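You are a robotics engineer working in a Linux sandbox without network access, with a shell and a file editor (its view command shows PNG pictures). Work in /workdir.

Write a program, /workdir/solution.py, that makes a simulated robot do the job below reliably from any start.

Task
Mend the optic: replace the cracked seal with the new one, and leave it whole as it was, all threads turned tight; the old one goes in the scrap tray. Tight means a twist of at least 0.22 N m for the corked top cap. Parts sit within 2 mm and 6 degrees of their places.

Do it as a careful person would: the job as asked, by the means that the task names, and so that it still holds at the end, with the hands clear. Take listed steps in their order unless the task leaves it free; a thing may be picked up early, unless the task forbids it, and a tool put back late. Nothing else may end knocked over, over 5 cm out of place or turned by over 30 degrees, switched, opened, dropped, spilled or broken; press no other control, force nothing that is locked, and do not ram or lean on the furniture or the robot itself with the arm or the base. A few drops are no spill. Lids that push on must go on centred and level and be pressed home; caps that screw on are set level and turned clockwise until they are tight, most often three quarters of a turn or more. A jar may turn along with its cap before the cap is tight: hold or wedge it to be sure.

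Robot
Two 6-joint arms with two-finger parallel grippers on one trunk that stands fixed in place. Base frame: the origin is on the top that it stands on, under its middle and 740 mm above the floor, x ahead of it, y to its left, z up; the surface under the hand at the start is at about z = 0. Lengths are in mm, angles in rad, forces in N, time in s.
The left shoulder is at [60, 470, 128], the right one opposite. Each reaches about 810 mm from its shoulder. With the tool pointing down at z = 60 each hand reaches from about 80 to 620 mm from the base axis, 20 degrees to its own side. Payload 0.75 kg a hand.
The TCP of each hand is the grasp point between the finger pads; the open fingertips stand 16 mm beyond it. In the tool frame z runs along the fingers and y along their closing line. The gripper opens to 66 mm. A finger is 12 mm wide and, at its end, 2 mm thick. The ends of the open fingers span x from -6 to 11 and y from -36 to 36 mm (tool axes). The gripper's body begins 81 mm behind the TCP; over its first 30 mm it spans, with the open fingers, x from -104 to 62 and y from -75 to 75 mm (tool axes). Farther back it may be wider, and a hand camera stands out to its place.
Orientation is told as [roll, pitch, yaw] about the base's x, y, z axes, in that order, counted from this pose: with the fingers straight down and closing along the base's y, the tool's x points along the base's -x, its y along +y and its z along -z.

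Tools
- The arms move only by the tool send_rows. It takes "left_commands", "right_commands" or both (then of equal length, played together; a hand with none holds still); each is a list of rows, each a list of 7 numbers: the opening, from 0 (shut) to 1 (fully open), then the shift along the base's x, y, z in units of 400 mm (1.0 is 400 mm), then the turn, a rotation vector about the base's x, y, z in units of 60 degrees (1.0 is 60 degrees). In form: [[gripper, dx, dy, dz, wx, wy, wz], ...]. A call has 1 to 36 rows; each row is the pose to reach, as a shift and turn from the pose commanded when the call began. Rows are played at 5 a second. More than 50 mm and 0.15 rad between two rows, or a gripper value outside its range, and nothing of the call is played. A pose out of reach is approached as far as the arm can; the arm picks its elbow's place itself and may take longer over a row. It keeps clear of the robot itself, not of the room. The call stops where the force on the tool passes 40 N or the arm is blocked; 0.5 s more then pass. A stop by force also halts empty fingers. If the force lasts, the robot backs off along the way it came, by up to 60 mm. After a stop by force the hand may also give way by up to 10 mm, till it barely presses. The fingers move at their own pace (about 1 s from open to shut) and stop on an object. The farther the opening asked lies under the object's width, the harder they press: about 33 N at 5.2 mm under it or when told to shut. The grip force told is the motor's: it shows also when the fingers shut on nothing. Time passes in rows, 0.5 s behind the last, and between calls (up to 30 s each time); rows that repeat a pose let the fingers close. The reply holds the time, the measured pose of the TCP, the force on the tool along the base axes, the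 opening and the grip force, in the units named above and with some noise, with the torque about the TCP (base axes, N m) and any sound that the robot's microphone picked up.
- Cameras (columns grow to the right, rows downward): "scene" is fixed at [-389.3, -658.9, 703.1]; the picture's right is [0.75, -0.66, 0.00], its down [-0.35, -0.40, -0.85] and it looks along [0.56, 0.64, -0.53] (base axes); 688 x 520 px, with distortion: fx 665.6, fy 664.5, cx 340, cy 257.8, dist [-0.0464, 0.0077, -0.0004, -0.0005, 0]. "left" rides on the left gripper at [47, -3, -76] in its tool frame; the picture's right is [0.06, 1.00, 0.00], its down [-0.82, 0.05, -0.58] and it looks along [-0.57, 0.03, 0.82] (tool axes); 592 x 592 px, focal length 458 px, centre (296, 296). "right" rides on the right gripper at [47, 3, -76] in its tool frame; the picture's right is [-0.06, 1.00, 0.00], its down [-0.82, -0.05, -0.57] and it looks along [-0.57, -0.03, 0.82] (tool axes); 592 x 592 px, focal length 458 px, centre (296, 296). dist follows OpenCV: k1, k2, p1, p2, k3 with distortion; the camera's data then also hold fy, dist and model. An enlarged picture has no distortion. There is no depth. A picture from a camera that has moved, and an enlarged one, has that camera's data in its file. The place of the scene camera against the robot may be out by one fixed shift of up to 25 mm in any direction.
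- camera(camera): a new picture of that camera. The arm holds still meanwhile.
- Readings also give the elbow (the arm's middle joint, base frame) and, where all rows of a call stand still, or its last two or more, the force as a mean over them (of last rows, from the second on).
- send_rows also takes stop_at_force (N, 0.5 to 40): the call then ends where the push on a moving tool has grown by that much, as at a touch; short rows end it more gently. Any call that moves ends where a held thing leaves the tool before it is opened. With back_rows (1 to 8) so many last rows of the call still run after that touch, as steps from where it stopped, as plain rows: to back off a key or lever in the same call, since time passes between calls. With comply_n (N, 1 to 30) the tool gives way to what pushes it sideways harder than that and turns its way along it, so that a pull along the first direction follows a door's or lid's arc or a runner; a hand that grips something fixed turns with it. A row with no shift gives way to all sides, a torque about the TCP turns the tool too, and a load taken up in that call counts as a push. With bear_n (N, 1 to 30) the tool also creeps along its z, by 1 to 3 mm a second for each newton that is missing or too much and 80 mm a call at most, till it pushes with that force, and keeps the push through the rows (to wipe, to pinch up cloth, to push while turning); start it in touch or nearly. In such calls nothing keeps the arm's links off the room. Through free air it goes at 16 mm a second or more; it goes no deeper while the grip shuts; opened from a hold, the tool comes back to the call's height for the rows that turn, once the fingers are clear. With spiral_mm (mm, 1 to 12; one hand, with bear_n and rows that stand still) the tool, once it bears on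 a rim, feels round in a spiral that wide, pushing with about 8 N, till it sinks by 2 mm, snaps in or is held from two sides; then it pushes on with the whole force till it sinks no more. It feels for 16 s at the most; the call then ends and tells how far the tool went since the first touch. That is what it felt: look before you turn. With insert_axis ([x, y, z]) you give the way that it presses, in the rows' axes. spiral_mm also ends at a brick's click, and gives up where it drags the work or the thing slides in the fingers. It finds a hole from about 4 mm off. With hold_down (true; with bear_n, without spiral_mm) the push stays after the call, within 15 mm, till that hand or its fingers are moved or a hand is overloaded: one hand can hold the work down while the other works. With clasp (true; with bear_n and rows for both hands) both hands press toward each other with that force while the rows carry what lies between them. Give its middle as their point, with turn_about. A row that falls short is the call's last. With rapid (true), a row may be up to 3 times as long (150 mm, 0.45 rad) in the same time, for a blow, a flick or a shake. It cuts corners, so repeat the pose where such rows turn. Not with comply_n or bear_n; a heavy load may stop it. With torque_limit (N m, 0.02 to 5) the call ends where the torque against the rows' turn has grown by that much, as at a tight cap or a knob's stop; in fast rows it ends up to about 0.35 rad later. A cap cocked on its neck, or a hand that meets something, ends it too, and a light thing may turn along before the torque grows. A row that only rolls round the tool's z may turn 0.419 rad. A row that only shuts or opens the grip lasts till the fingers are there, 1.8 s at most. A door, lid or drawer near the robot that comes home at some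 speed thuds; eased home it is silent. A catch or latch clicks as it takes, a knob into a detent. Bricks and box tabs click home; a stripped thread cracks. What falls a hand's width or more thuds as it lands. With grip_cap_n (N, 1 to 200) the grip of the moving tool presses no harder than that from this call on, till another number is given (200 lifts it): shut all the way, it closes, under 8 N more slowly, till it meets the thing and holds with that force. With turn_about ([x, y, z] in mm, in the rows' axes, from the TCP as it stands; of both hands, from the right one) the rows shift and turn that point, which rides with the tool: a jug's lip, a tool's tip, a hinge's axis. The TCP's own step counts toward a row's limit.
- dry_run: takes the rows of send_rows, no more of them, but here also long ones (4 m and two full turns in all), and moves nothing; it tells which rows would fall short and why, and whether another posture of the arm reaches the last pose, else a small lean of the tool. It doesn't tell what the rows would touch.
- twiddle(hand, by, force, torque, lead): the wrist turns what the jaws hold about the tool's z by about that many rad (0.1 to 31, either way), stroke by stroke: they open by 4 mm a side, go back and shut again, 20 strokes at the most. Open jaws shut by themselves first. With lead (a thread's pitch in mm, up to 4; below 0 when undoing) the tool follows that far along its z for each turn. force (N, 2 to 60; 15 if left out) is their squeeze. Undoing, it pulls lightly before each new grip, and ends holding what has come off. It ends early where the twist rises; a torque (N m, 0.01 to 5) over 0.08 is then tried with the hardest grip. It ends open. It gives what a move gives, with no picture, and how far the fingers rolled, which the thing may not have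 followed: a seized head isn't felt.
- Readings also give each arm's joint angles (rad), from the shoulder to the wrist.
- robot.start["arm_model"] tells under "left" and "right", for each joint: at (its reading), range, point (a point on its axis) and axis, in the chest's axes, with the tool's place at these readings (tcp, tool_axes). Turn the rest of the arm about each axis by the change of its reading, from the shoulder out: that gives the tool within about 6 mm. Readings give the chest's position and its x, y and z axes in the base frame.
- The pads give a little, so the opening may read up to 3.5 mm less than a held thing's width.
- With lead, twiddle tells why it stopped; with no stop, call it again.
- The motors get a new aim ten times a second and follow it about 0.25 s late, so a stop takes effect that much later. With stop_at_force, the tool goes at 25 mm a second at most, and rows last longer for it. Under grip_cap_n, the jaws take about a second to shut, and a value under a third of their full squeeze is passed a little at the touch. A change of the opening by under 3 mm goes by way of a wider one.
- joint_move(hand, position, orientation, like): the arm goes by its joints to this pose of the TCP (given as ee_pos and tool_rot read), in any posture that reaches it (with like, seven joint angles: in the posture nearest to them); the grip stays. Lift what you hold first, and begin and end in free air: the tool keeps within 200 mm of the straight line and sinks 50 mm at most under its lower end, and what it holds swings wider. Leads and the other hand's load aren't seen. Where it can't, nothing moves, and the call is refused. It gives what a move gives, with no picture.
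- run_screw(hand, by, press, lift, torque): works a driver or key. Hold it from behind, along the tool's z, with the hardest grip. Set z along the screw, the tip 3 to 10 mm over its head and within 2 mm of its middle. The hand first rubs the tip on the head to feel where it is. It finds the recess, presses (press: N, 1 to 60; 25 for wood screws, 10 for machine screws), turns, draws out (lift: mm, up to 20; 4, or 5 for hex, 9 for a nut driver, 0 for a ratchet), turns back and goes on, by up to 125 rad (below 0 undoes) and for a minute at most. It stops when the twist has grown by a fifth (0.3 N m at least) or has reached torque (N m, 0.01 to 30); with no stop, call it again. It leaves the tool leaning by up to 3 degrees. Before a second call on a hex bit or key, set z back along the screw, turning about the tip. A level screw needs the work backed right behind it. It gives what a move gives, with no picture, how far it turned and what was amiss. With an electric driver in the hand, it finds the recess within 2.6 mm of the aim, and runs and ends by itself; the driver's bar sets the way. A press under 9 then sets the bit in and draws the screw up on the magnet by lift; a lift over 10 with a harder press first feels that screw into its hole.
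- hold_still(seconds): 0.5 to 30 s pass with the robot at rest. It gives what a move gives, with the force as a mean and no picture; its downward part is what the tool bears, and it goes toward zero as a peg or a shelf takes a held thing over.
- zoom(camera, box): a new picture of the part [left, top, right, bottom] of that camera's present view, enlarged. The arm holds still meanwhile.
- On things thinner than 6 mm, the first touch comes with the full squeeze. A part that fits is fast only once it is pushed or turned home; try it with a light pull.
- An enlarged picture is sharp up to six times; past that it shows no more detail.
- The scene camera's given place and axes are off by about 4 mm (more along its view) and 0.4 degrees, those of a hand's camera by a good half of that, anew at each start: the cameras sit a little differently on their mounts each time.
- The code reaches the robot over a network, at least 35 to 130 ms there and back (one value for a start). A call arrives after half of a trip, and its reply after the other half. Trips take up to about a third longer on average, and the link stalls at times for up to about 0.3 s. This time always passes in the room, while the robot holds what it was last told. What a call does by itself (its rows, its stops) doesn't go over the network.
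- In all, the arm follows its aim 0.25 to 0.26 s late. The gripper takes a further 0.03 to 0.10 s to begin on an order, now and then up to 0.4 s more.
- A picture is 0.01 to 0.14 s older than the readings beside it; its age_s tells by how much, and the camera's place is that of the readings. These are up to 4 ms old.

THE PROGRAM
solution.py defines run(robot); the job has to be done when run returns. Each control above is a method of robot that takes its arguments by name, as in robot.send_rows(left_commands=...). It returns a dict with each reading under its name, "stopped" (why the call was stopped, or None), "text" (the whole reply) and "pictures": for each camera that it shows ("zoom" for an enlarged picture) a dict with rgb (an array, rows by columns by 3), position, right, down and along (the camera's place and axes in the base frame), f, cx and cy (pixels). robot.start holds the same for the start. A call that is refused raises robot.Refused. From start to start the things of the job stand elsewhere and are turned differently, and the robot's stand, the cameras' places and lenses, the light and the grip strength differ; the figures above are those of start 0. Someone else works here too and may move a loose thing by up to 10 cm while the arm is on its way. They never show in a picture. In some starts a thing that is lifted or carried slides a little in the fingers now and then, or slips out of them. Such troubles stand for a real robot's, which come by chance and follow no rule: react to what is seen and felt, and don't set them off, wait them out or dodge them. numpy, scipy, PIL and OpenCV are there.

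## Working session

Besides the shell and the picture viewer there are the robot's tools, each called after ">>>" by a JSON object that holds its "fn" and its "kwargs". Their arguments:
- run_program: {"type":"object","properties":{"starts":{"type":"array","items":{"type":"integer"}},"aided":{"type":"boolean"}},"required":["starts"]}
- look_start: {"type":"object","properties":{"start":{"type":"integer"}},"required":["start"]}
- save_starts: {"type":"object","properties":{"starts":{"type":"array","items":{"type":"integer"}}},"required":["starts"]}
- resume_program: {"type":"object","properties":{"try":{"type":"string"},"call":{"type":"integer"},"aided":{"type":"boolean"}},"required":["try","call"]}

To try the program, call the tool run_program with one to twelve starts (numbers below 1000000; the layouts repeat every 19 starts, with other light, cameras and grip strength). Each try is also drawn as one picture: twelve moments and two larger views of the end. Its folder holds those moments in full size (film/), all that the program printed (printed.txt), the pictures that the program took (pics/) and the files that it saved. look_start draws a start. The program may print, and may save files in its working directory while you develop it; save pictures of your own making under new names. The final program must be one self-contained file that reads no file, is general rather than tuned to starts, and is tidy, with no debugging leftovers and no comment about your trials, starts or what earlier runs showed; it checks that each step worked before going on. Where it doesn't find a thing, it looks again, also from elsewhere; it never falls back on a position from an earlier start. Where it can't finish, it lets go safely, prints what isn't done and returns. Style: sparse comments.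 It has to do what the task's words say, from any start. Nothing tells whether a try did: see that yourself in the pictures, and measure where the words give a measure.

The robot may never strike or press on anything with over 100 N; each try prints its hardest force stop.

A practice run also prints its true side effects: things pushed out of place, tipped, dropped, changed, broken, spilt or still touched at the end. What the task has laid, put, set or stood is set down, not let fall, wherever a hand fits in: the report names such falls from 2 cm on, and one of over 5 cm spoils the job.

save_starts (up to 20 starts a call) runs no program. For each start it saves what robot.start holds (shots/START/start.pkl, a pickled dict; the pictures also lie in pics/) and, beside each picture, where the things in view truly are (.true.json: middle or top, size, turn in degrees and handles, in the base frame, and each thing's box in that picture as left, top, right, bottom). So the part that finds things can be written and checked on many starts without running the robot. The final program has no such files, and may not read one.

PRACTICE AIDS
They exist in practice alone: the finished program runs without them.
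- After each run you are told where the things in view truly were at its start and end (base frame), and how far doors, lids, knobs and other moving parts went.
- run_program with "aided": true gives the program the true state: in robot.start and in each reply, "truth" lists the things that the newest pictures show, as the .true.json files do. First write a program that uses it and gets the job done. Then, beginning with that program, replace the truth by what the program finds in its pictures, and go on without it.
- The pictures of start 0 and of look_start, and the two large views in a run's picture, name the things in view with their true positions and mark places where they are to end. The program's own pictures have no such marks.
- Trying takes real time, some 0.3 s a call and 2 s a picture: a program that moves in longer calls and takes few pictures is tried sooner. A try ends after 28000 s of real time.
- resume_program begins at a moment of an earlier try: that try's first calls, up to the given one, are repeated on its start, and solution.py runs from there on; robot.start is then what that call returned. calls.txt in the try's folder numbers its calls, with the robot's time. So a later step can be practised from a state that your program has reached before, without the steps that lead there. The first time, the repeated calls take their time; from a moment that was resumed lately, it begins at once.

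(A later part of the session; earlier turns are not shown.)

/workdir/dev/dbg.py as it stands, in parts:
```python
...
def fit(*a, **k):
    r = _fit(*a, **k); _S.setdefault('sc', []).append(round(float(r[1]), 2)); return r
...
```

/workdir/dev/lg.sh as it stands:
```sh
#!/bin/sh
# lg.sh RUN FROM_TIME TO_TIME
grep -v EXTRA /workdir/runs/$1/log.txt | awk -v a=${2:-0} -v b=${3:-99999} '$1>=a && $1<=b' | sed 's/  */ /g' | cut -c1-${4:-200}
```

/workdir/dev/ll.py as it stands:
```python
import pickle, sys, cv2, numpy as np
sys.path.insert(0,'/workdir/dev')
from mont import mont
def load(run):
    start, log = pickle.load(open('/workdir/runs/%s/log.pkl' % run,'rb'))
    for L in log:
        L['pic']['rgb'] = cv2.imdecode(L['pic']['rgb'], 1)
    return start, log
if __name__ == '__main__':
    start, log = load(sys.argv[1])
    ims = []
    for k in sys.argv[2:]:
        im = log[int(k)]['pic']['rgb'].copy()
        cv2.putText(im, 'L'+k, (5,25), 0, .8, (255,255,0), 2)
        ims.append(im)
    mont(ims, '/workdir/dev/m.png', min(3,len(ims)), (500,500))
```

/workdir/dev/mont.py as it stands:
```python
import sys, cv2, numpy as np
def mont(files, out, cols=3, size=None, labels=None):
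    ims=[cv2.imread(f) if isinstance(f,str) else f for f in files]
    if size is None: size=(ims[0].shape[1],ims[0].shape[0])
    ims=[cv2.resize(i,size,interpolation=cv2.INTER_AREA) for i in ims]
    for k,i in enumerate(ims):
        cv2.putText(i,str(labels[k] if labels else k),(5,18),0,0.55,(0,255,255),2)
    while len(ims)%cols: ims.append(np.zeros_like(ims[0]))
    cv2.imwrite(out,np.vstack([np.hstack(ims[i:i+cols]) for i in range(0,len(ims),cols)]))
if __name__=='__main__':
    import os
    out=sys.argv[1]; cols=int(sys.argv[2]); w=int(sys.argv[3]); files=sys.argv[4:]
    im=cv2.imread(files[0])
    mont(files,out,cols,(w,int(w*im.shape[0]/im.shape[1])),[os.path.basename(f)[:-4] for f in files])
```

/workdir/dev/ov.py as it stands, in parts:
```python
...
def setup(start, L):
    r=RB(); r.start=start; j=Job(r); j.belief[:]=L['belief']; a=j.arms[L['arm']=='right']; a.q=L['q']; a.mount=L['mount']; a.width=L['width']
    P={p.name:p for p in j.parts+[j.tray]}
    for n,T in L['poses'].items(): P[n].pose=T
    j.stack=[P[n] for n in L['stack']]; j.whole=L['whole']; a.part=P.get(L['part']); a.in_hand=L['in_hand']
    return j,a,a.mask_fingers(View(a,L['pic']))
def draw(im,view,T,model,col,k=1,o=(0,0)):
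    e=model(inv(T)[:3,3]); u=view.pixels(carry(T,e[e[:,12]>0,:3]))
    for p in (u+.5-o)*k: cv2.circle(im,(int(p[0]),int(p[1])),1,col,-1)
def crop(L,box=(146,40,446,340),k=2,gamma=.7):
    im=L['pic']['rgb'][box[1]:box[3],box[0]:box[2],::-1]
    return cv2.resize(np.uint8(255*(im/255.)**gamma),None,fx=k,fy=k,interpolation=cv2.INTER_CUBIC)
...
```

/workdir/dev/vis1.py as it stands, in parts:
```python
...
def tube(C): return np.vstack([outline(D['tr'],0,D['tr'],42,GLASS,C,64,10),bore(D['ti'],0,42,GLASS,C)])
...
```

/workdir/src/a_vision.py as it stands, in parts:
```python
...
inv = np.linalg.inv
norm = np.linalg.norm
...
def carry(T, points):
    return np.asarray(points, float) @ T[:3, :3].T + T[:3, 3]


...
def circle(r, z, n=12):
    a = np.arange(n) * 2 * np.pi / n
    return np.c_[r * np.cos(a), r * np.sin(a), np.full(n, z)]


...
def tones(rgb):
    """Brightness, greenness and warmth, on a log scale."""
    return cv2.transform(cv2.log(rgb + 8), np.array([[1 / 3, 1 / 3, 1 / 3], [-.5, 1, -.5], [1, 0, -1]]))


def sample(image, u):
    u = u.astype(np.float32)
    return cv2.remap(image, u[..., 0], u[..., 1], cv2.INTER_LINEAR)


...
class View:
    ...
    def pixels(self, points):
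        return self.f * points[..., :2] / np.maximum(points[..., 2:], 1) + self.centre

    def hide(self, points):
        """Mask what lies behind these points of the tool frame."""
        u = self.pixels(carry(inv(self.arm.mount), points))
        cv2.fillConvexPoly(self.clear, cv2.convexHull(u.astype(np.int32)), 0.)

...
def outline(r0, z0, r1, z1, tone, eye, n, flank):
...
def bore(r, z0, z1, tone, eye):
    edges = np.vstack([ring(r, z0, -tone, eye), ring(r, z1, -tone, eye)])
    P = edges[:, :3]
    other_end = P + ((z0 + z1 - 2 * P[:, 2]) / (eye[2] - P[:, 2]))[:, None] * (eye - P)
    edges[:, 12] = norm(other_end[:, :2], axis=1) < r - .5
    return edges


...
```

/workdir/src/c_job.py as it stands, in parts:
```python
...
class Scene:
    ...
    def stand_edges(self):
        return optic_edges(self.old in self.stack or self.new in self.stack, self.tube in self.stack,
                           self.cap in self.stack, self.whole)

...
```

```bash
cd /workdir && cat > dev/ov2.py <<'E'
import sys; sys.path.insert(0,'/workdir/dev')
from ov import *
ims=[];labs=[];cache={}
for x in sys.argv[1:]:
    run,k,*z=x.split(':'); cache[run]=cache.get(run) or load(run); start,log=cache[run]; L=log[int(k)]
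    j,a,v=setup(start,L); box,k=((146,40,446,340),2) if z else ((0,0,592,592),1); im=crop(L,box,k,.8); o=box[:2]
    if a.part: draw(im,v,inv(a.mount)@a.in_hand,a.part.edges,(0,0,255),k,o)
    draw(im,v,inv(v.pose)@j.optic,j.stand_edges(),(0,255,255),k,o)
    for p in j.parts+[j.tray]:
        if p.pose is not None and p not in j.stack and p is not a.part: draw(im,v,inv(v.pose)@p.pose,p.edges,(255,0,255) if p is not j.tray else (255,0,0),k,o)
    ims.append(im); labs.append(x)
mont(ims,'/workdir/dev/m.png',min(3,len(ims)),(500,500),labs)
E
python dev/ov2.py 026_start31:21 026_start30:55:z 026_start30:56:z 026_start30:57:z 026_start26:36 026_start26:37; dev/lg.sh 026_start31 20 25 | grep find
```

```text
 24.4 c14 =find_optic True [0.65, 0.99, 0.86, 0.97, 0.86, 0.97] [136.5 -42.2 0. ] dq [-0.3 -1.3 1.7 -1.9 -0.7 -0.8 0.7 -2.2 1.5 -2.4 -1.4 -1.6]
 24.4 c14 =find True scrap tray [0.94] [133.8 226.9 11.7] t0.0 TRUE[120. 210. 14.] t0
 24.4 c14 =find True new seal [1.0] [ -4.2 -287.6 5.6] t0.0 TRUE[ 3. -271. 6.] t0
```

View /workdir/dev/m.png

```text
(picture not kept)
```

```bash
cd /workdir && cat > dev/t5.py <<'E'
import sys,glob; sys.path.insert(0,'/workdir/dev')
from ov import *
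np.set_printoptions(precision=2)
def model(tone): return lambda eye: np.vstack([outline(20.1, 0, 20.1, 42, tone, eye, 64, 10), bore(16.85, 0, 42, tone, eye)])
S=[]
for d in sorted(glob.glob('/workdir/runs/02[346]_start*')):
    run=d.split('/')[-1]; start,log=load(run); rows=[]
    for k,L in enumerate(log):
        if L['part']=='tube' or 'tube' in L['stack'] or L['poses']['tube'] is None: continue
        j,a,v=setup(start,L)
        if a.part: v.hide(carry(a.in_hand,a.part.hull))
        G=inv(v.pose)@j.tube.pose; P=carry(G,np.vstack([circle(18,z,8) for z in (8,22,38)])); u=v.pixels(P)
        if P[:,2].min()<1 or u.min()<20 or u.max()>570 or sample(v.clear,u[None]).min()<1: continue
        R=[fit(v,G,model(np.array(t,float)),[12,12,6,.03,.03,.001],30,(0,0,0),g) for t,g in (([0,8,8],0),([0,16,4],0),([0,20,0],0),([0,8,8],1),([0,16,4],1))]
        T=max(R,key=lambda r:r[1])[0]
        t=tones(cv2.GaussianBlur(v.image,(0,0),1))
        inn=np.median(sample(t,v.pixels(carry(T,np.vstack([circle(18,z,8) for z in (8,22,38)])))[None])[0],0)
        out=np.median(sample(t,v.pixels(carry(T,circle(45,0,16)))[None])[0],0)
        rows.append(np.r_[norm(G[:3,3]),inn-out,[r[1] for r in R]])
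        if len(rows)>=7: break
    rows=np.array(rows); S.append(rows)
    print(run,len(rows),'d(light,green,warm) lo',rows[:,1:4].min(0),'hi',rows[:,1:4].max(0),'minscore',rows[:,4:].min(0))
S=np.vstack(S); print('mean',S[:,4:].mean(0),'p10',np.percentile(S[:,4:],10,axis=0))
E
python dev/t5.py | sed 's/  */ /g'
```

```text
023_start2 7 d(light,green,warm) lo [-0.43 -0.07 -0.14] hi [-0.11 -0. -0.05] minscore [0.89 0.44 0.15 0.89 0.43]
023_start3 7 d(light,green,warm) lo [-0.44 -0.06 -0.13] hi [-0.12 -0.02 -0.04] minscore [0.68 0.71 0.33 0.82 0.81]
024_start19 7 d(light,green,warm) lo [-0.42 -0.06 -0.21] hi [ 0.47 -0.02 -0.03] minscore [0.63 0.9 0.7 0.7 0.83]
024_start20 7 d(light,green,warm) lo [-0.16 -0.08 -0.14] hi [ 0.05 -0.04 -0.1 ] minscore [0.91 0.91 0.9 0.92 0.92]
024_start22 4 d(light,green,warm) lo [-0.45 -0.07 -0.15] hi [-0.11 -0.03 -0.07] minscore [0.94 0.94 0.75 0.91 0.95]
024_start26 5 d(light,green,warm) lo [-0.44 -0.07 -0.1 ] hi [-0.05 -0.03 -0.01] minscore [0.52 0.86 0.85 0.87 0.87]
024_start28 7 d(light,green,warm) lo [-0.44 -0.06 -0.14] hi [-0.07 -0.02 -0.07] minscore [0.87 0.67 0.32 0.86 0.86]
024_start30 7 d(light,green,warm) lo [-0.5 -0.06 -0.14] hi [ 0.17 -0.02 -0.04] minscore [0.58 0.74 0.43 0.79 0.81]
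026_start20 4 d(light,green,warm) lo [-0.43 -0.08 -0.15] hi [-0.01 -0.04 -0.11] minscore [0.99 0.99 0.9 0.99 0.99]
026_start26 7 d(light,green,warm) lo [-0.39 -0.07 -0.13] hi [ 0.14 -0.02 0. ] minscore [0.46 0.92 0.88 0.66 0.85]
026_start28 6 d(light,green,warm) lo [-0.41 -0.07 -0.14] hi [ 0.04 -0.02 -0.05] minscore [0.91 0.91 0.8 0.87 0.87]
026_start30 7 d(light,green,warm) lo [-0.48 -0.06 -0.15] hi [-0.01 -0.03 -0.04] minscore [0.62 0.8 0.31 0.81 0.81]
026_start31 6 d(light,green,warm) lo [-0.31 -0.07 -0.13] hi [ 0.06 -0.03 -0.04] minscore [0.97 0.97 0.95 0.9 0.9 ]
026_start32 1 d(light,green,warm) lo [-0.14 -0.06 -0.06] hi [-0.14 -0.06 -0.06] minscore [0.88 0.88 0.87 0.82 0.82]
026_start35 5 d(light,green,warm) lo [-0.39 -0.07 -0.14] hi [ 0.1 -0.03 -0.07] minscore [0.89 0.88 0.89 0.86 0.86]
026_start36 6 d(light,green,warm) lo [-0.45 -0.06 -0.14] hi [-0.03 -0.03 -0.03] minscore [0.56 0.93 0.79 0.82 0.84]
mean [0.9 0.94 0.83 0.94 0.94] p10 [0.62 0.86 0.53 0.84 0.85]
```

```bash
cd /workdir && wc -l src/*.py && cat src/a_vision.py
```

```text
  325 src/a_vision.py
  231 src/b_arm.py
  607 src/c_job.py
 1163 total
"""Mend the spirit optic: cap, tube and cracked seal come off; new seal, tube and cap go on.

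The hand cameras measure everything by fitting edge models. Each fit also refines the joint
offsets of the arm, so that poses can be told in the true frame. Lengths are in mm.
"""
import cv2
import numpy as np
from scipy.spatial.transform import Rotation

inv = np.linalg.inv
norm = np.linalg.norm
DOWN = np.diag([-1., 1., -1.])


# Geometry

def spin(rotvec):
    return Rotation.from_rotvec(rotvec).as_matrix()


def unit(v):
    return v / norm(v, axis=-1, keepdims=True)


def wrap(angle):
    return (angle + np.pi) % (2 * np.pi) - np.pi


def pose(R=np.eye(3), p=(0, 0, 0)):
    T = np.eye(4)
    T[:3, :3], T[:3, 3] = R, p
    return T


def pose_of_axes(axes, p):
    return pose(Rotation.from_matrix(np.array(axes).T).as_matrix(), p)


def upright(p, yaw=0.):
    return pose(spin([0, 0, yaw]), p)


def heading(T):
    return np.arctan2(-T[0, 1], T[1, 1])


def lean(T):
    return np.arccos(np.clip(T[2, 2], -1, 1))


def carry(T, points):
    return np.asarray(points, float) @ T[:3, :3].T + T[:3, 3]


def diff(A, B):
    return np.r_[A[:3, 3] - B[:3, 3], Rotation.from_matrix(A[:3, :3] @ B[:3, :3].T).as_rotvec()]


def shifted(T, d):
    return pose(spin(d[3:]) @ T[:3, :3], T[:3, 3] + d[:3])


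def raised(T, dz):
    return pose(p=(0, 0, dz)) @ T


def apart(A, B):
    return norm(A[:2, 3] - B[:2, 3])


def circle(r, z, n=12):
    a = np.arange(n) * 2 * np.pi / n
    return np.c_[r * np.cos(a), r * np.sin(a), np.full(n, z)]


def disc(radius):
    return cv2.getStructuringElement(cv2.MORPH_ELLIPSE, (2 * radius + 1,) * 2)


# Pictures

def tones(rgb):
    """Brightness, greenness and warmth, on a log scale."""
    return cv2.transform(cv2.log(rgb + 8), np.array([[1 / 3, 1 / 3, 1 / 3], [-.5, 1, -.5], [1, 0, -1]]))


def sample(image, u):
    u = u.astype(np.float32)
    return cv2.remap(image, u[..., 0], u[..., 1], cv2.INTER_LINEAR)


def colour_maps(image):
    t = tones(cv2.GaussianBlur(image, (0, 0), 1))
    bright = t[::4, ::4][t[::4, ::4, 0] >= np.median(t[::4, ::4, 0])]
    table = np.median(bright[bright[:, 1] > np.percentile(bright[:, 1], 95) - .05], 0)
    light, green, warm = np.moveaxis(t - table, -1, 0)
    maps = {'table': (green > -.05) & (abs(warm) < .2) & (light > -1.1),
            'red': (green < -.35) & (warm > .4),
            'brown': (green > -.3) & (warm > .3),
            'blue': warm < -.55,
            'dark': (light < -.7) & (abs(warm) < .4),
            'glass': (green < -.035) & (warm < -.06) & (warm > -.45) & (light > -.8)}
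    maps['pale'] = ~maps['table'] & (light > -.8) & (abs(warm) < .3)
    return {name: m.astype(np.float32) for name, m in maps.items()}


class View:
    """A hand camera's picture with the joint readings at which it was taken."""

    def __init__(self, arm, picture):
        self.arm, self.q = arm, arm.q
        self.f = picture['f']
        self.centre = np.array([picture['cx'], picture['cy']]) - .5
        self.image = cv2.GaussianBlur(picture['rgb'].astype(np.float32), (0, 0), .7)
        self.colours = colour_maps(self.image)
        self.clear = np.ones(self.image.shape[:2], np.float32)

    @property
    def pose(self):
        return self.arm.fk(self.q + self.arm.offset) @ self.arm.mount

    def pixels(self, points):
        return self.f * points[..., :2] / np.maximum(points[..., 2:], 1) + self.centre

    def hide(self, points):
        """Mask what lies behind these points of the tool frame."""
        u = self.pixels(carry(inv(self.arm.mount), points))
        cv2.fillConvexPoly(self.clear, cv2.convexHull(u.astype(np.int32)), 0.)

    def colour_at(self, name, grid, offsets=((0, 0, 0),)):
        """For each grid point, the share of the points so offset from it that show this colour."""
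        T, image = inv(self.pose), self.colours[name] * self.clear
        x, y, z = np.float32(np.moveaxis(carry(T, grid), -1, 0).copy())
        cx, cy = map(float, self.centre)
        total = 0
        for dx, dy, dz in np.float32(offsets @ T[:3, :3].T):
            scale = float(self.f) / np.maximum(z + dz, 1)
            total += cv2.remap(image, (x + dx) * scale + cx, (y + dy) * scale + cy, cv2.INTER_LINEAR)
        return total / len(offsets)

    def candidates(self, probes, grid, least=.15):
        """The best matches (worth, grid point) of a pattern of coloured probe points."""
        score = np.ones(grid.shape[:2])
        for name, points, weight in probes:
            score *= 1 - weight + weight * self.colour_at(name, grid, points)
        score = cv2.GaussianBlur(score, (0, 0), 1)
        found = []
        while len(found) < 3 and score.max() > least:
            p = grid.reshape(-1, 3)[score.argmax()]
            found.append((score.max(), p))
            score[norm(grid - p, axis=-1) < 40] = 0
        return found


# Edge models. A row holds a point, its tangent, its outward normal, the mix of tones that rises
# outward there, and whether it is in sight from the eye.

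DARK = np.array([2., 0, 0])
METAL = np.array([0, 10., 0])
BROWN = np.array([0, 1.5, -3.])
BLUE = np.array([0, 0, 3.])
GLASS = np.array([0, 8., 8.])
RED = np.array([0, 2., -.5])


def ring(r, z, tone, eye, side=0, n=48):
    P, N = circle(r, z, n), circle(1, 0, n)
    return np.c_[P, -N[:, 1], N[:, 0], N[:, 2], N, np.tile(tone, (n, 1)), np.sum((eye - P) * N, 1) * side >= 0]


def line(a, b, normal, tone, n, seen=True):
    a, b = np.array(a, float), np.array(b, float)
    t = (np.arange(n)[:, None] + .5) / n
    return np.c_[a + t * (b - a), np.tile(np.r_[unit(b - a), normal, tone, seen], (n, 1))]


def outline(r0, z0, r1, z1, tone, eye, n, flank):
    side = 1 if eye[2] > z0 else -1
    edges = [ring(r0, z0, tone, eye, side, n), ring(r1, z1, tone, eye, -1 if eye[2] > z1 else 1, n)]
    k = (r0 + (r1 - r0) * (eye[2] - z0) / (z1 - z0)) / norm(eye[:2])
    for sign in (-1, 1):
        a = np.arctan2(eye[1], eye[0]) + sign * np.arccos(np.clip(k, -1, 1))
        N = np.array([np.cos(a), np.sin(a), 0])
        edges.append(line(N * r0 + [0, 0, z0], N * r1 + [0, 0, z1], N, tone, flank, abs(k) < .95))
    return np.vstack(edges)


def bore(r, z0, z1, tone, eye):
    edges = np.vstack([ring(r, z0, -tone, eye), ring(r, z1, -tone, eye)])
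    P = edges[:, :3]
    other_end = P + ((z0 + z1 - 2 * P[:, 2]) / (eye[2] - P[:, 2]))[:, None] * (eye - P)
    edges[:, 12] = norm(other_end[:, :2], axis=1) < r - .5
    return edges


def behind(edges, eye, solids):
    """Hide the edges behind upright cylinders (x, radius, bottom, top)."""
    P = edges[:, :3]
    for x, r, z0, z1 in solids:
        for z in np.linspace(z0, z1, 6):
            t = (z - P[:, 2]) / (eye[2] - P[:, 2])
            Q = P + t[:, None] * (eye - P)
            edges[(z > P[:, 2] + .5) & (t < 1) & (np.hypot(Q[:, 0] - x, Q[:, 1]) < r), 12] = 0
    return edges


def cap_edges(eye):
    edges = np.vstack([outline(22, .5, 22.55, 14.7, DARK, eye, 72, 6),
                       outline(10.65, 14.7, 8.85, 39.2, BROWN, eye, 36, 6)])
    return behind(edges, eye, [(0, 8.5, 18, 39)])


def tube_edges(eye):
    return np.vstack([outline(20.1, 0, 20.1, 42, GLASS, eye, 64, 10), bore(16.85, 0, 42, GLASS, eye)])


def seal_edges(tone):
    return lambda eye: np.vstack([outline(21.6, -.2, 21.6, 7.3, tone, eye, 64, 2), bore(13.7, 0, 11, tone, eye)])


def tray_edges(eye):
    edges = []
    for N, out, side in (([1, 0, 0], 68.8, 42), ([-1, 0, 0], 68.8, 42), ([0, 1, 0], 48.8, 62), ([0, -1, 0], 48.8, 62)):
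        N = np.array(N)
        middle = N * (out - 6) if eye @ N > out + .2 * eye[2] else N * out + [0, 0, 28]
        along = np.cross(N, [0, 0, side])
        edges.append(line(middle - along, middle + along, N, RED, 36))
    return np.vstack(edges)


def optic_edges(seal, tube, cap, whole):
    """The fixed stand of the optic, as far as the parts on it leave it in sight."""
    def edges(eye):
        rows = [line([x, -51, 5.9], [x, 51, 5.9], [np.sign(x), 0, 0], METAL, 30) for x in (-38.85, 59.2)]
        rows += [line([-36, y, 5.9], [56, y, 5.9], [0, np.sign(y), 0], METAL, 30) for y in (-54.15, 54.15)]
        rows.append(ring(21, 47.4, DARK, eye, 1))
        solids = [(0, 19.5, 48, 70), (44, 15, 6, 60), (28, 14, 48, 60)]
        if seal:
            solids.append((0, 20, 70, 77))
        else:
            rows.append(ring(21.15, 69.7, DARK, eye, -1))
        if tube:
            solids.append((0, 20.3, 78, 120))
        else:
            rows.append(ring(9.95, 81.6, -DARK, eye))
            solids += [(0, 8, 86, 88), (0, 6, 88, 131)]
        if cap:
            solids += [(0, 21, 121, 137), (0, 8.5, 138, 159)]
        if whole:
            rows.append(cap_edges(eye - [0, 0, 120]) + 120 * np.eye(13)[2])
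        return behind(np.vstack(rows), eye, solids)
    return edges


def finger_edges(eye):
    rows = []
    for s in (-1, 1):
        y = 32.9 * s
        rows += [line([8.5, y, 16], [.1, y, 16], [0, -s, 0], DARK, 14),
                 line([-.9, y, 16], [-5.95, y, -14], [-1, -s, 0], DARK, 21)[1:],
                 line([9.45, y, 16], [14.05, y + 6.65 * s, -4], [1, 0, 1], DARK, 21)[1:]]
    return np.vstack(rows)


def find_edges(view, T, edges, reach, any_tone):
    """Search across each model edge; gives the pixels found, their normals, weights and visibility."""
    P = carry(T, edges[:, :3])
    u = view.pixels(P)
    tangent = unit(view.pixels(carry(T, edges[:, :3] + .01 * edges[:, 3:6])) - u + 1e-12)
    normal = np.c_[-tangent[:, 1], tangent[:, 0]]
    normal *= np.sign(np.sum(normal * (view.pixels(carry(T, edges[:, :3] + .01 * edges[:, 6:9])) - u), 1))[:, None]
    s = np.arange(-reach - 4, reach + 4.01, .5)
    across = u[:, None] + s[None, :, None] * normal[:, None]
    rgb = sum(sample(view.image, across + o * tangent[:, None]) for o in (-1.5, 0, 1.5)) / 3
    level = tones(rgb)
    change = (level[:, 11:-5] - level[:, 5:-11]) * (sample(view.clear, across) > .99)[:, 8:-8, None]
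    rise = norm(change * [2, 6, 4], axis=-1) if any_tone else np.einsum('ijk,ik->ij', change, edges[:, 9:12])
    best = np.argmax((np.minimum(rise, 1.5) + .05 * rise) * np.exp(-.5 * (s[8:-8] / reach) ** 2), 1)
    rows = np.arange(len(edges))
    strength = np.clip(rise[rows, best] / .4, 0, 1) ** 2
    step = rgb[rows, best + 12] - rgb[rows, best + 4]
    slope = np.einsum('ijk,ik->ij', np.gradient(rgb, axis=1), step).clip(1e-6) ** 2
    d = s[best + 8]
    for _ in range(4):
        k = slope * np.exp(-.5 * ((s - d[:, None]) / 1.2) ** 2)
        d = k @ s / k.sum(1)
    inside = np.all((u > 5) & (u < np.array(view.clear.shape[::-1]) - 6), 1)
    seen = inside & (P[:, 2] > 1) & (edges[:, 12] > 0) & (sample(view.clear, u[None])[0] > .5)
    return u + normal * d[:, None], normal, strength * seen, seen


def fit(view, guess, model, sigma, reach=20, pivot=(0, 0, 0), any_ground=False):
    """Fit a model's pose in the camera frame; gives it, the share of edges matched, and its information."""
    T, x, prior = guess, np.zeros(6), 4 / np.square(sigma)
    for window in [r for r in (45, 30, 20, 12, 8, 5, 3, 3) if r <= reach]:
        edges = model(inv(T)[:3, 3])
        target, normal, weight, seen = find_edges(view, T, edges, window, any_ground and window < 8)
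        for k in range(4):
            P = carry(T, edges[:, :3])
            depth = np.maximum(P[:, 2:], 1)
            miss = np.sum((target - view.pixels(P)) * normal, 1)
            pull = np.c_[normal, -np.sum(normal * P[:, :2], 1, keepdims=True) / depth] * view.f / depth @ guess[:3, :3]
            J = np.c_[pull, np.cross(carry(inv(guess), P) - pivot - x[:3], pull)]
            w = weight / (1 + (miss / max(.8, window / (2 + 2 * k))) ** 2) ** 1.5
            x += np.linalg.solve(J.T @ (J * w[:, None]) + np.diag(prior), J.T @ (w * miss) - prior * x)
            R = spin(x[3:])
            T = guess @ pose(R, x[:3] + pivot - R @ pivot)
    score = np.sum((abs(miss) < 1.5) & (weight > .3)) / max(60, seen.sum())
    J = np.c_[pull @ R, np.cross(edges[:, :3], pull @ R)]
    return T, score, J.T @ (J * w[:, None]) / 4


def refit(view, guess, model, sigma, pivot, shifts):
    """Fit a part against any background, trying these shifts from the guess unless it is plainly there."""
    best = fit(view, guess, model, sigma, 5, pivot, True)
    for d in np.array([np.zeros(6), *shifts]):
        if best[1] > .85:
            break
        start = guess @ shifted(pose(p=pivot), d) @ pose(p=-np.array(pivot))
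        for reach in (5, 20):
            result = fit(view, start, model, sigma, reach, pivot, True)
            best = result if result[1] > best[1] + .03 else best
    return best[:2]
```

```bash
cd /workdir && cat src/b_arm.py
```

```text
# The arms

JOINTS = [0, 1, 3, 4, 5, 6]
SHOULDER, WRIST = np.eye(6)[1], np.eye(6)[5]
FINGER = np.array([[-1.5, -.5, 16.5], [10, -.5, 16.5], [10, 2.5, 16.5], [15, 9, -4], [24, 32, -25],
                   [27, 30, -60], [-15, 30, -60], [-15, -.5, -60]])


class Slipped(Exception):
    """The held part has left the fingers."""


class Stuck(Exception):
    """A step can't be finished."""


class Arm:
    """An arm whose joints have unknown offsets, and friction that the commands must cross."""

    def __init__(self, robot, name, offset):
        model = robot.start['arm_model'][name]
        chest = np.array(robot.start['chest position'])
        self.robot, self.name, self.offset = robot, name, offset
        self.zero = np.array(model['at'])[JOINTS]
        self.points = np.array(model['point'])[JOINTS] + chest
        self.axes = unit(np.array(model['axis'])[JOINTS])
        self.home = pose_of_axes(model['tool_axes'], model['tcp'] + chest)
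        self.base = self.points[0, :2]
        self.side = np.sign(self.base[1])
        camera = robot.start['pictures'][name]
        self.mount = inv(self.home) @ pose_of_axes([camera[k] for k in ('right', 'down', 'along')], camera['position'])
        self.opening, self.part, self.in_hand = 1., None, None
        self.parked = self.gauged = False
        self.read(robot.start)
        self.command = self.fk(self.q + .6 * self.friction(self.q)[0])

    def chain(self, q):
        """The tool's pose and its Jacobian."""
        R, t, axes, points = np.eye(3), np.zeros(3), [], []
        for axis, point, turn in zip(self.axes, self.points, spin(self.axes * (q - self.zero)[:, None])):
            axes.append(R @ axis)
            points.append(R @ point + t)
            R, t = R @ turn, t + R @ (point - turn @ point)
        T = pose(R, t) @ self.home
        return T, np.vstack([np.cross(axes, T[:3, 3] - points).T, np.transpose(axes)])

    def fk(self, q):
        return self.chain(q)[0]

    def ik(self, goal, q):
        q = np.array(q, float)
        for _ in range(40):
            T, J = self.chain(q)
            step = np.linalg.solve(J, diff(goal, T))
            q[5] = wrap(q[5] + step[5])
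            q[:5] += step[:5] / max(1, abs(step[:5]).max() / .3)
            if abs(step).max() < 1e-4:
                break
        return q

    @property
    def pose(self):
        return self.fk(self.q + self.offset)

    def joints(self, goal):
        """The readings at which the tool is truly at the goal, drawn in to what the arm can reach."""
        out = goal[:2, 3] - self.base
        goal = pose(p=np.r_[unit(out) * min(0, self.reach(goal[2, 3]) + 8 - norm(out)), 0]) @ goal
        q = self.ik(goal, self.q + self.offset) - self.offset
        q[5] = wrap(q[5])
        return q

    @staticmethod
    def reach(z):
        """How far out the tool gets when it points down."""
        return np.sqrt(595 ** 2 - (z + 75) ** 2)

    def reaches(self, p):
        out = p[:2] - self.base
        way = self.base + np.linspace(0, 1, 30)[:, None] * out
        past_mast = np.hypot(np.maximum(way[:, 0], 0), way[:, 1]).min()
        return 150 < norm(out) < self.reach(p[2]) - 8 and past_mast > 55

    def bearing(self, p):
        """The yaw at which the last joint is in the middle of its range."""
        return np.arctan2(p[1] - self.base[1], p[0] - self.base[0])

    def read(self, reply):
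        R = Rotation.from_euler('xyz', reply[self.name + '_tool_rot']).as_matrix() @ DOWN
        self.q = self.ik(pose(R, reply[self.name + '_ee_pos']), np.array(reply[self.name + '_joint angles'])[JOINTS])
        self.width = reply[self.name + '_width']
        self.twist = reply[self.name + '_moment'][2]

    def friction(self, q):
        """Middle and half-width of the band of commands within which each joint stays still."""
        sag = norm(self.fk(q)[:2, 3] - self.base) / 23
        return np.array([[0, -sag, -6, 0, 0, 0], [3.5, sag + 3, 9, 3.5, 4.5, 4]]) / 1000

    def rows(self, poses):
        steps = [diff(T, self.command) for T in poses]
        return {self.name + '_commands': [[self.opening, *map(float, np.r_[d[:3] / 400, d[3:] * 3 / np.pi])]
                                          for d in steps]}

    def play(self, poses, **options):
        """Command these poses in turn; False if the call was stopped."""
        self.parked, fine = False, [self.command]
        for T in poses:
            start, d = fine[-1], diff(T, fine[-1])
            n = int(max(norm(d[:3]) / 48, norm(d[3:]) / .145)) + 1
            fine += [shifted(start, d * (k + 1) / n) for k in range(n)]
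        for k in range(1, len(fine), 21):
            reply = self.robot.send_rows(**self.rows(fine[k:k + 21]), **options)
            self.read(reply)
            self.command = self.fk(self.q) if reply['stopped'] else fine[k:k + 21][-1]
            if self.part and self.width < 30:
                raise Slipped
            if reply['stopped']:
                return False
        return True

    def relax(self):
        return self.play([self.fk(self.q + self.friction(self.q)[0])])

    def follow(self, path):
        """Go through these readings, leading each joint by its friction, and learn from the miss."""
        start = q = self.q
        way, poses = np.zeros(6), []
        for aim in path:
            way, q = np.clip(way + (aim - q) / .003, -1, 1), aim
            middle, half = self.friction(q)
            poses.append(self.fk(q + middle + way * half))
        if not self.play(poses + poses[-1:] * 2 + [self.fk(q + middle)]):
            return False
        moved = (abs(way) > .5) | (abs(self.q - start) > .004)
        self.command = self.fk(q + middle - .5 * moved * np.clip(q - self.q, -.04, .04))
        return True

    def route(self, goals, step=25):
        """Readings along straight lines through the goals; the last joint keeps within its range."""
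        path = [self.q]
        for goal in goals:
            q, end = path[-1], self.joints(goal)
            start, turn = self.fk(q), (end - q) * WRIST
            d = diff(self.fk(end - turn), start)
            n = int(max(norm(d[:3]) / step, (norm(d[3:]) + norm(turn)) / .12)) + 1
            for k in range(1, n + 1):
                q = self.ik(shifted(start, d * k / n), q)
                path.append(q + turn * k / n)
        return path[1:]

    def move(self, *goals, step=25):
        return self.follow(self.route(goals, step))

    def swing(self, q, dz):
        """The turn of the shoulder alone that changes the height by dz."""
        return SHOULDER * dz / self.chain(q)[1][2, 1]

    def goto(self, goal, tolerance, above=0., step=25):
        """Stand about this far above the goal, such that the shoulder alone lowers the tool to it.

        The last millimetres are made with the wrist, which has the least friction.
        """
        aim = self.joints(goal) + self.offset
        aim = self.fk(aim + self.swing(aim, above))
        for _ in range(8):
            q, height = self.q + self.offset, self.pose[2, 3] - goal[2, 3]
            landing, J = self.chain(q - self.swing(q, height))
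            d = diff(goal, landing)
            if norm(d[:2]) > max(4, tolerance) or norm(d[3:]) > .03 or abs(height - above) > 12:
                self.move(aim, step=step)
            elif not -3 < height - above < 5:
                self.creep(aim[2, 3])
            elif norm(d[:2]) > tolerance:
                self.follow([self.q + np.r_[0, 0, 0, np.linalg.solve(J[:2, 3:5], d[:2]), 0]])
            else:
                break
        return norm(d[:2]) < 2 * tolerance

    def creep(self, z, push=7):
        """Go to height z by the shoulder alone; False if it is held up with the command `push` ahead."""
        q, start, asked = self.q, self.pose[2, 3], -2.
        way = np.sign(z - start)
        middle, half = self.friction(q)
        edge = q + middle + half * np.sign(self.swing(q, way))
        for _ in range(14):
            left, lag = way * (z - self.pose[2, 3]), asked - way * (self.pose[2, 3] - start)
            if left < .7 or lag > push - .5:
                break
            asked += min(max(.7 * left, 1), push - lag, 8)
            if not self.play([self.fk(edge + self.swing(q, way * asked))] * 3):
                break
        self.relax()
        return way * (z - self.pose[2, 3]) < 1.5

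    def roll(self, angle, dz=0., **options):
        """Turn the last joint alone, clockwise as seen from above, and go dz along the fingers."""
        n = int(abs(angle) / .13) + 1
        d = np.r_[self.command[:3, 2] * dz, self.command[:3, 2] * angle]
        poses = [shifted(self.command, d * (k + 1) / n) for k in range(n)]
        return self.play(poses + poses[-1:], **options)

    def close(self, force):
        self.opening = 0.
        self.play([self.command] * 2, grip_cap_n=force)

    def open(self, opening=1.):
        self.opening, self.part = opening, None
        self.play([self.command] * 2)

    def can_play(self, goals):
        """Whether the robot's own body leaves room for the way through these poses."""
        poses = [self.fk(self.joints(goal)) for goal in goals]
        return 'short' not in self.robot.dry_run(**self.rows(poses))['text']

    def picture(self):
        return View(self, self.robot.camera(camera=self.name)['pictures'][self.name])

    def mask_fingers(self, view):
        for side in (-1, 1):
            view.hide((FINGER + [0, self.width / 2, 0]) * [1, side, 1])
        return view

    def calibrate_mount(self):
        """Find how the camera sits from where it sees the open fingers."""
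        view, sigma = View(self, self.robot.start['pictures'][self.name]), [5, 5, 5, .008, .008, .008]
        fits = [fit(view, raised(inv(self.mount), dz), finger_edges, sigma, 30, self.mount[:3, 3]) for dz in (-5, 0, 5)]
        T, score, _ = max(fits, key=lambda result: result[1])
        if score > .6:
            self.mount = inv(T)
```

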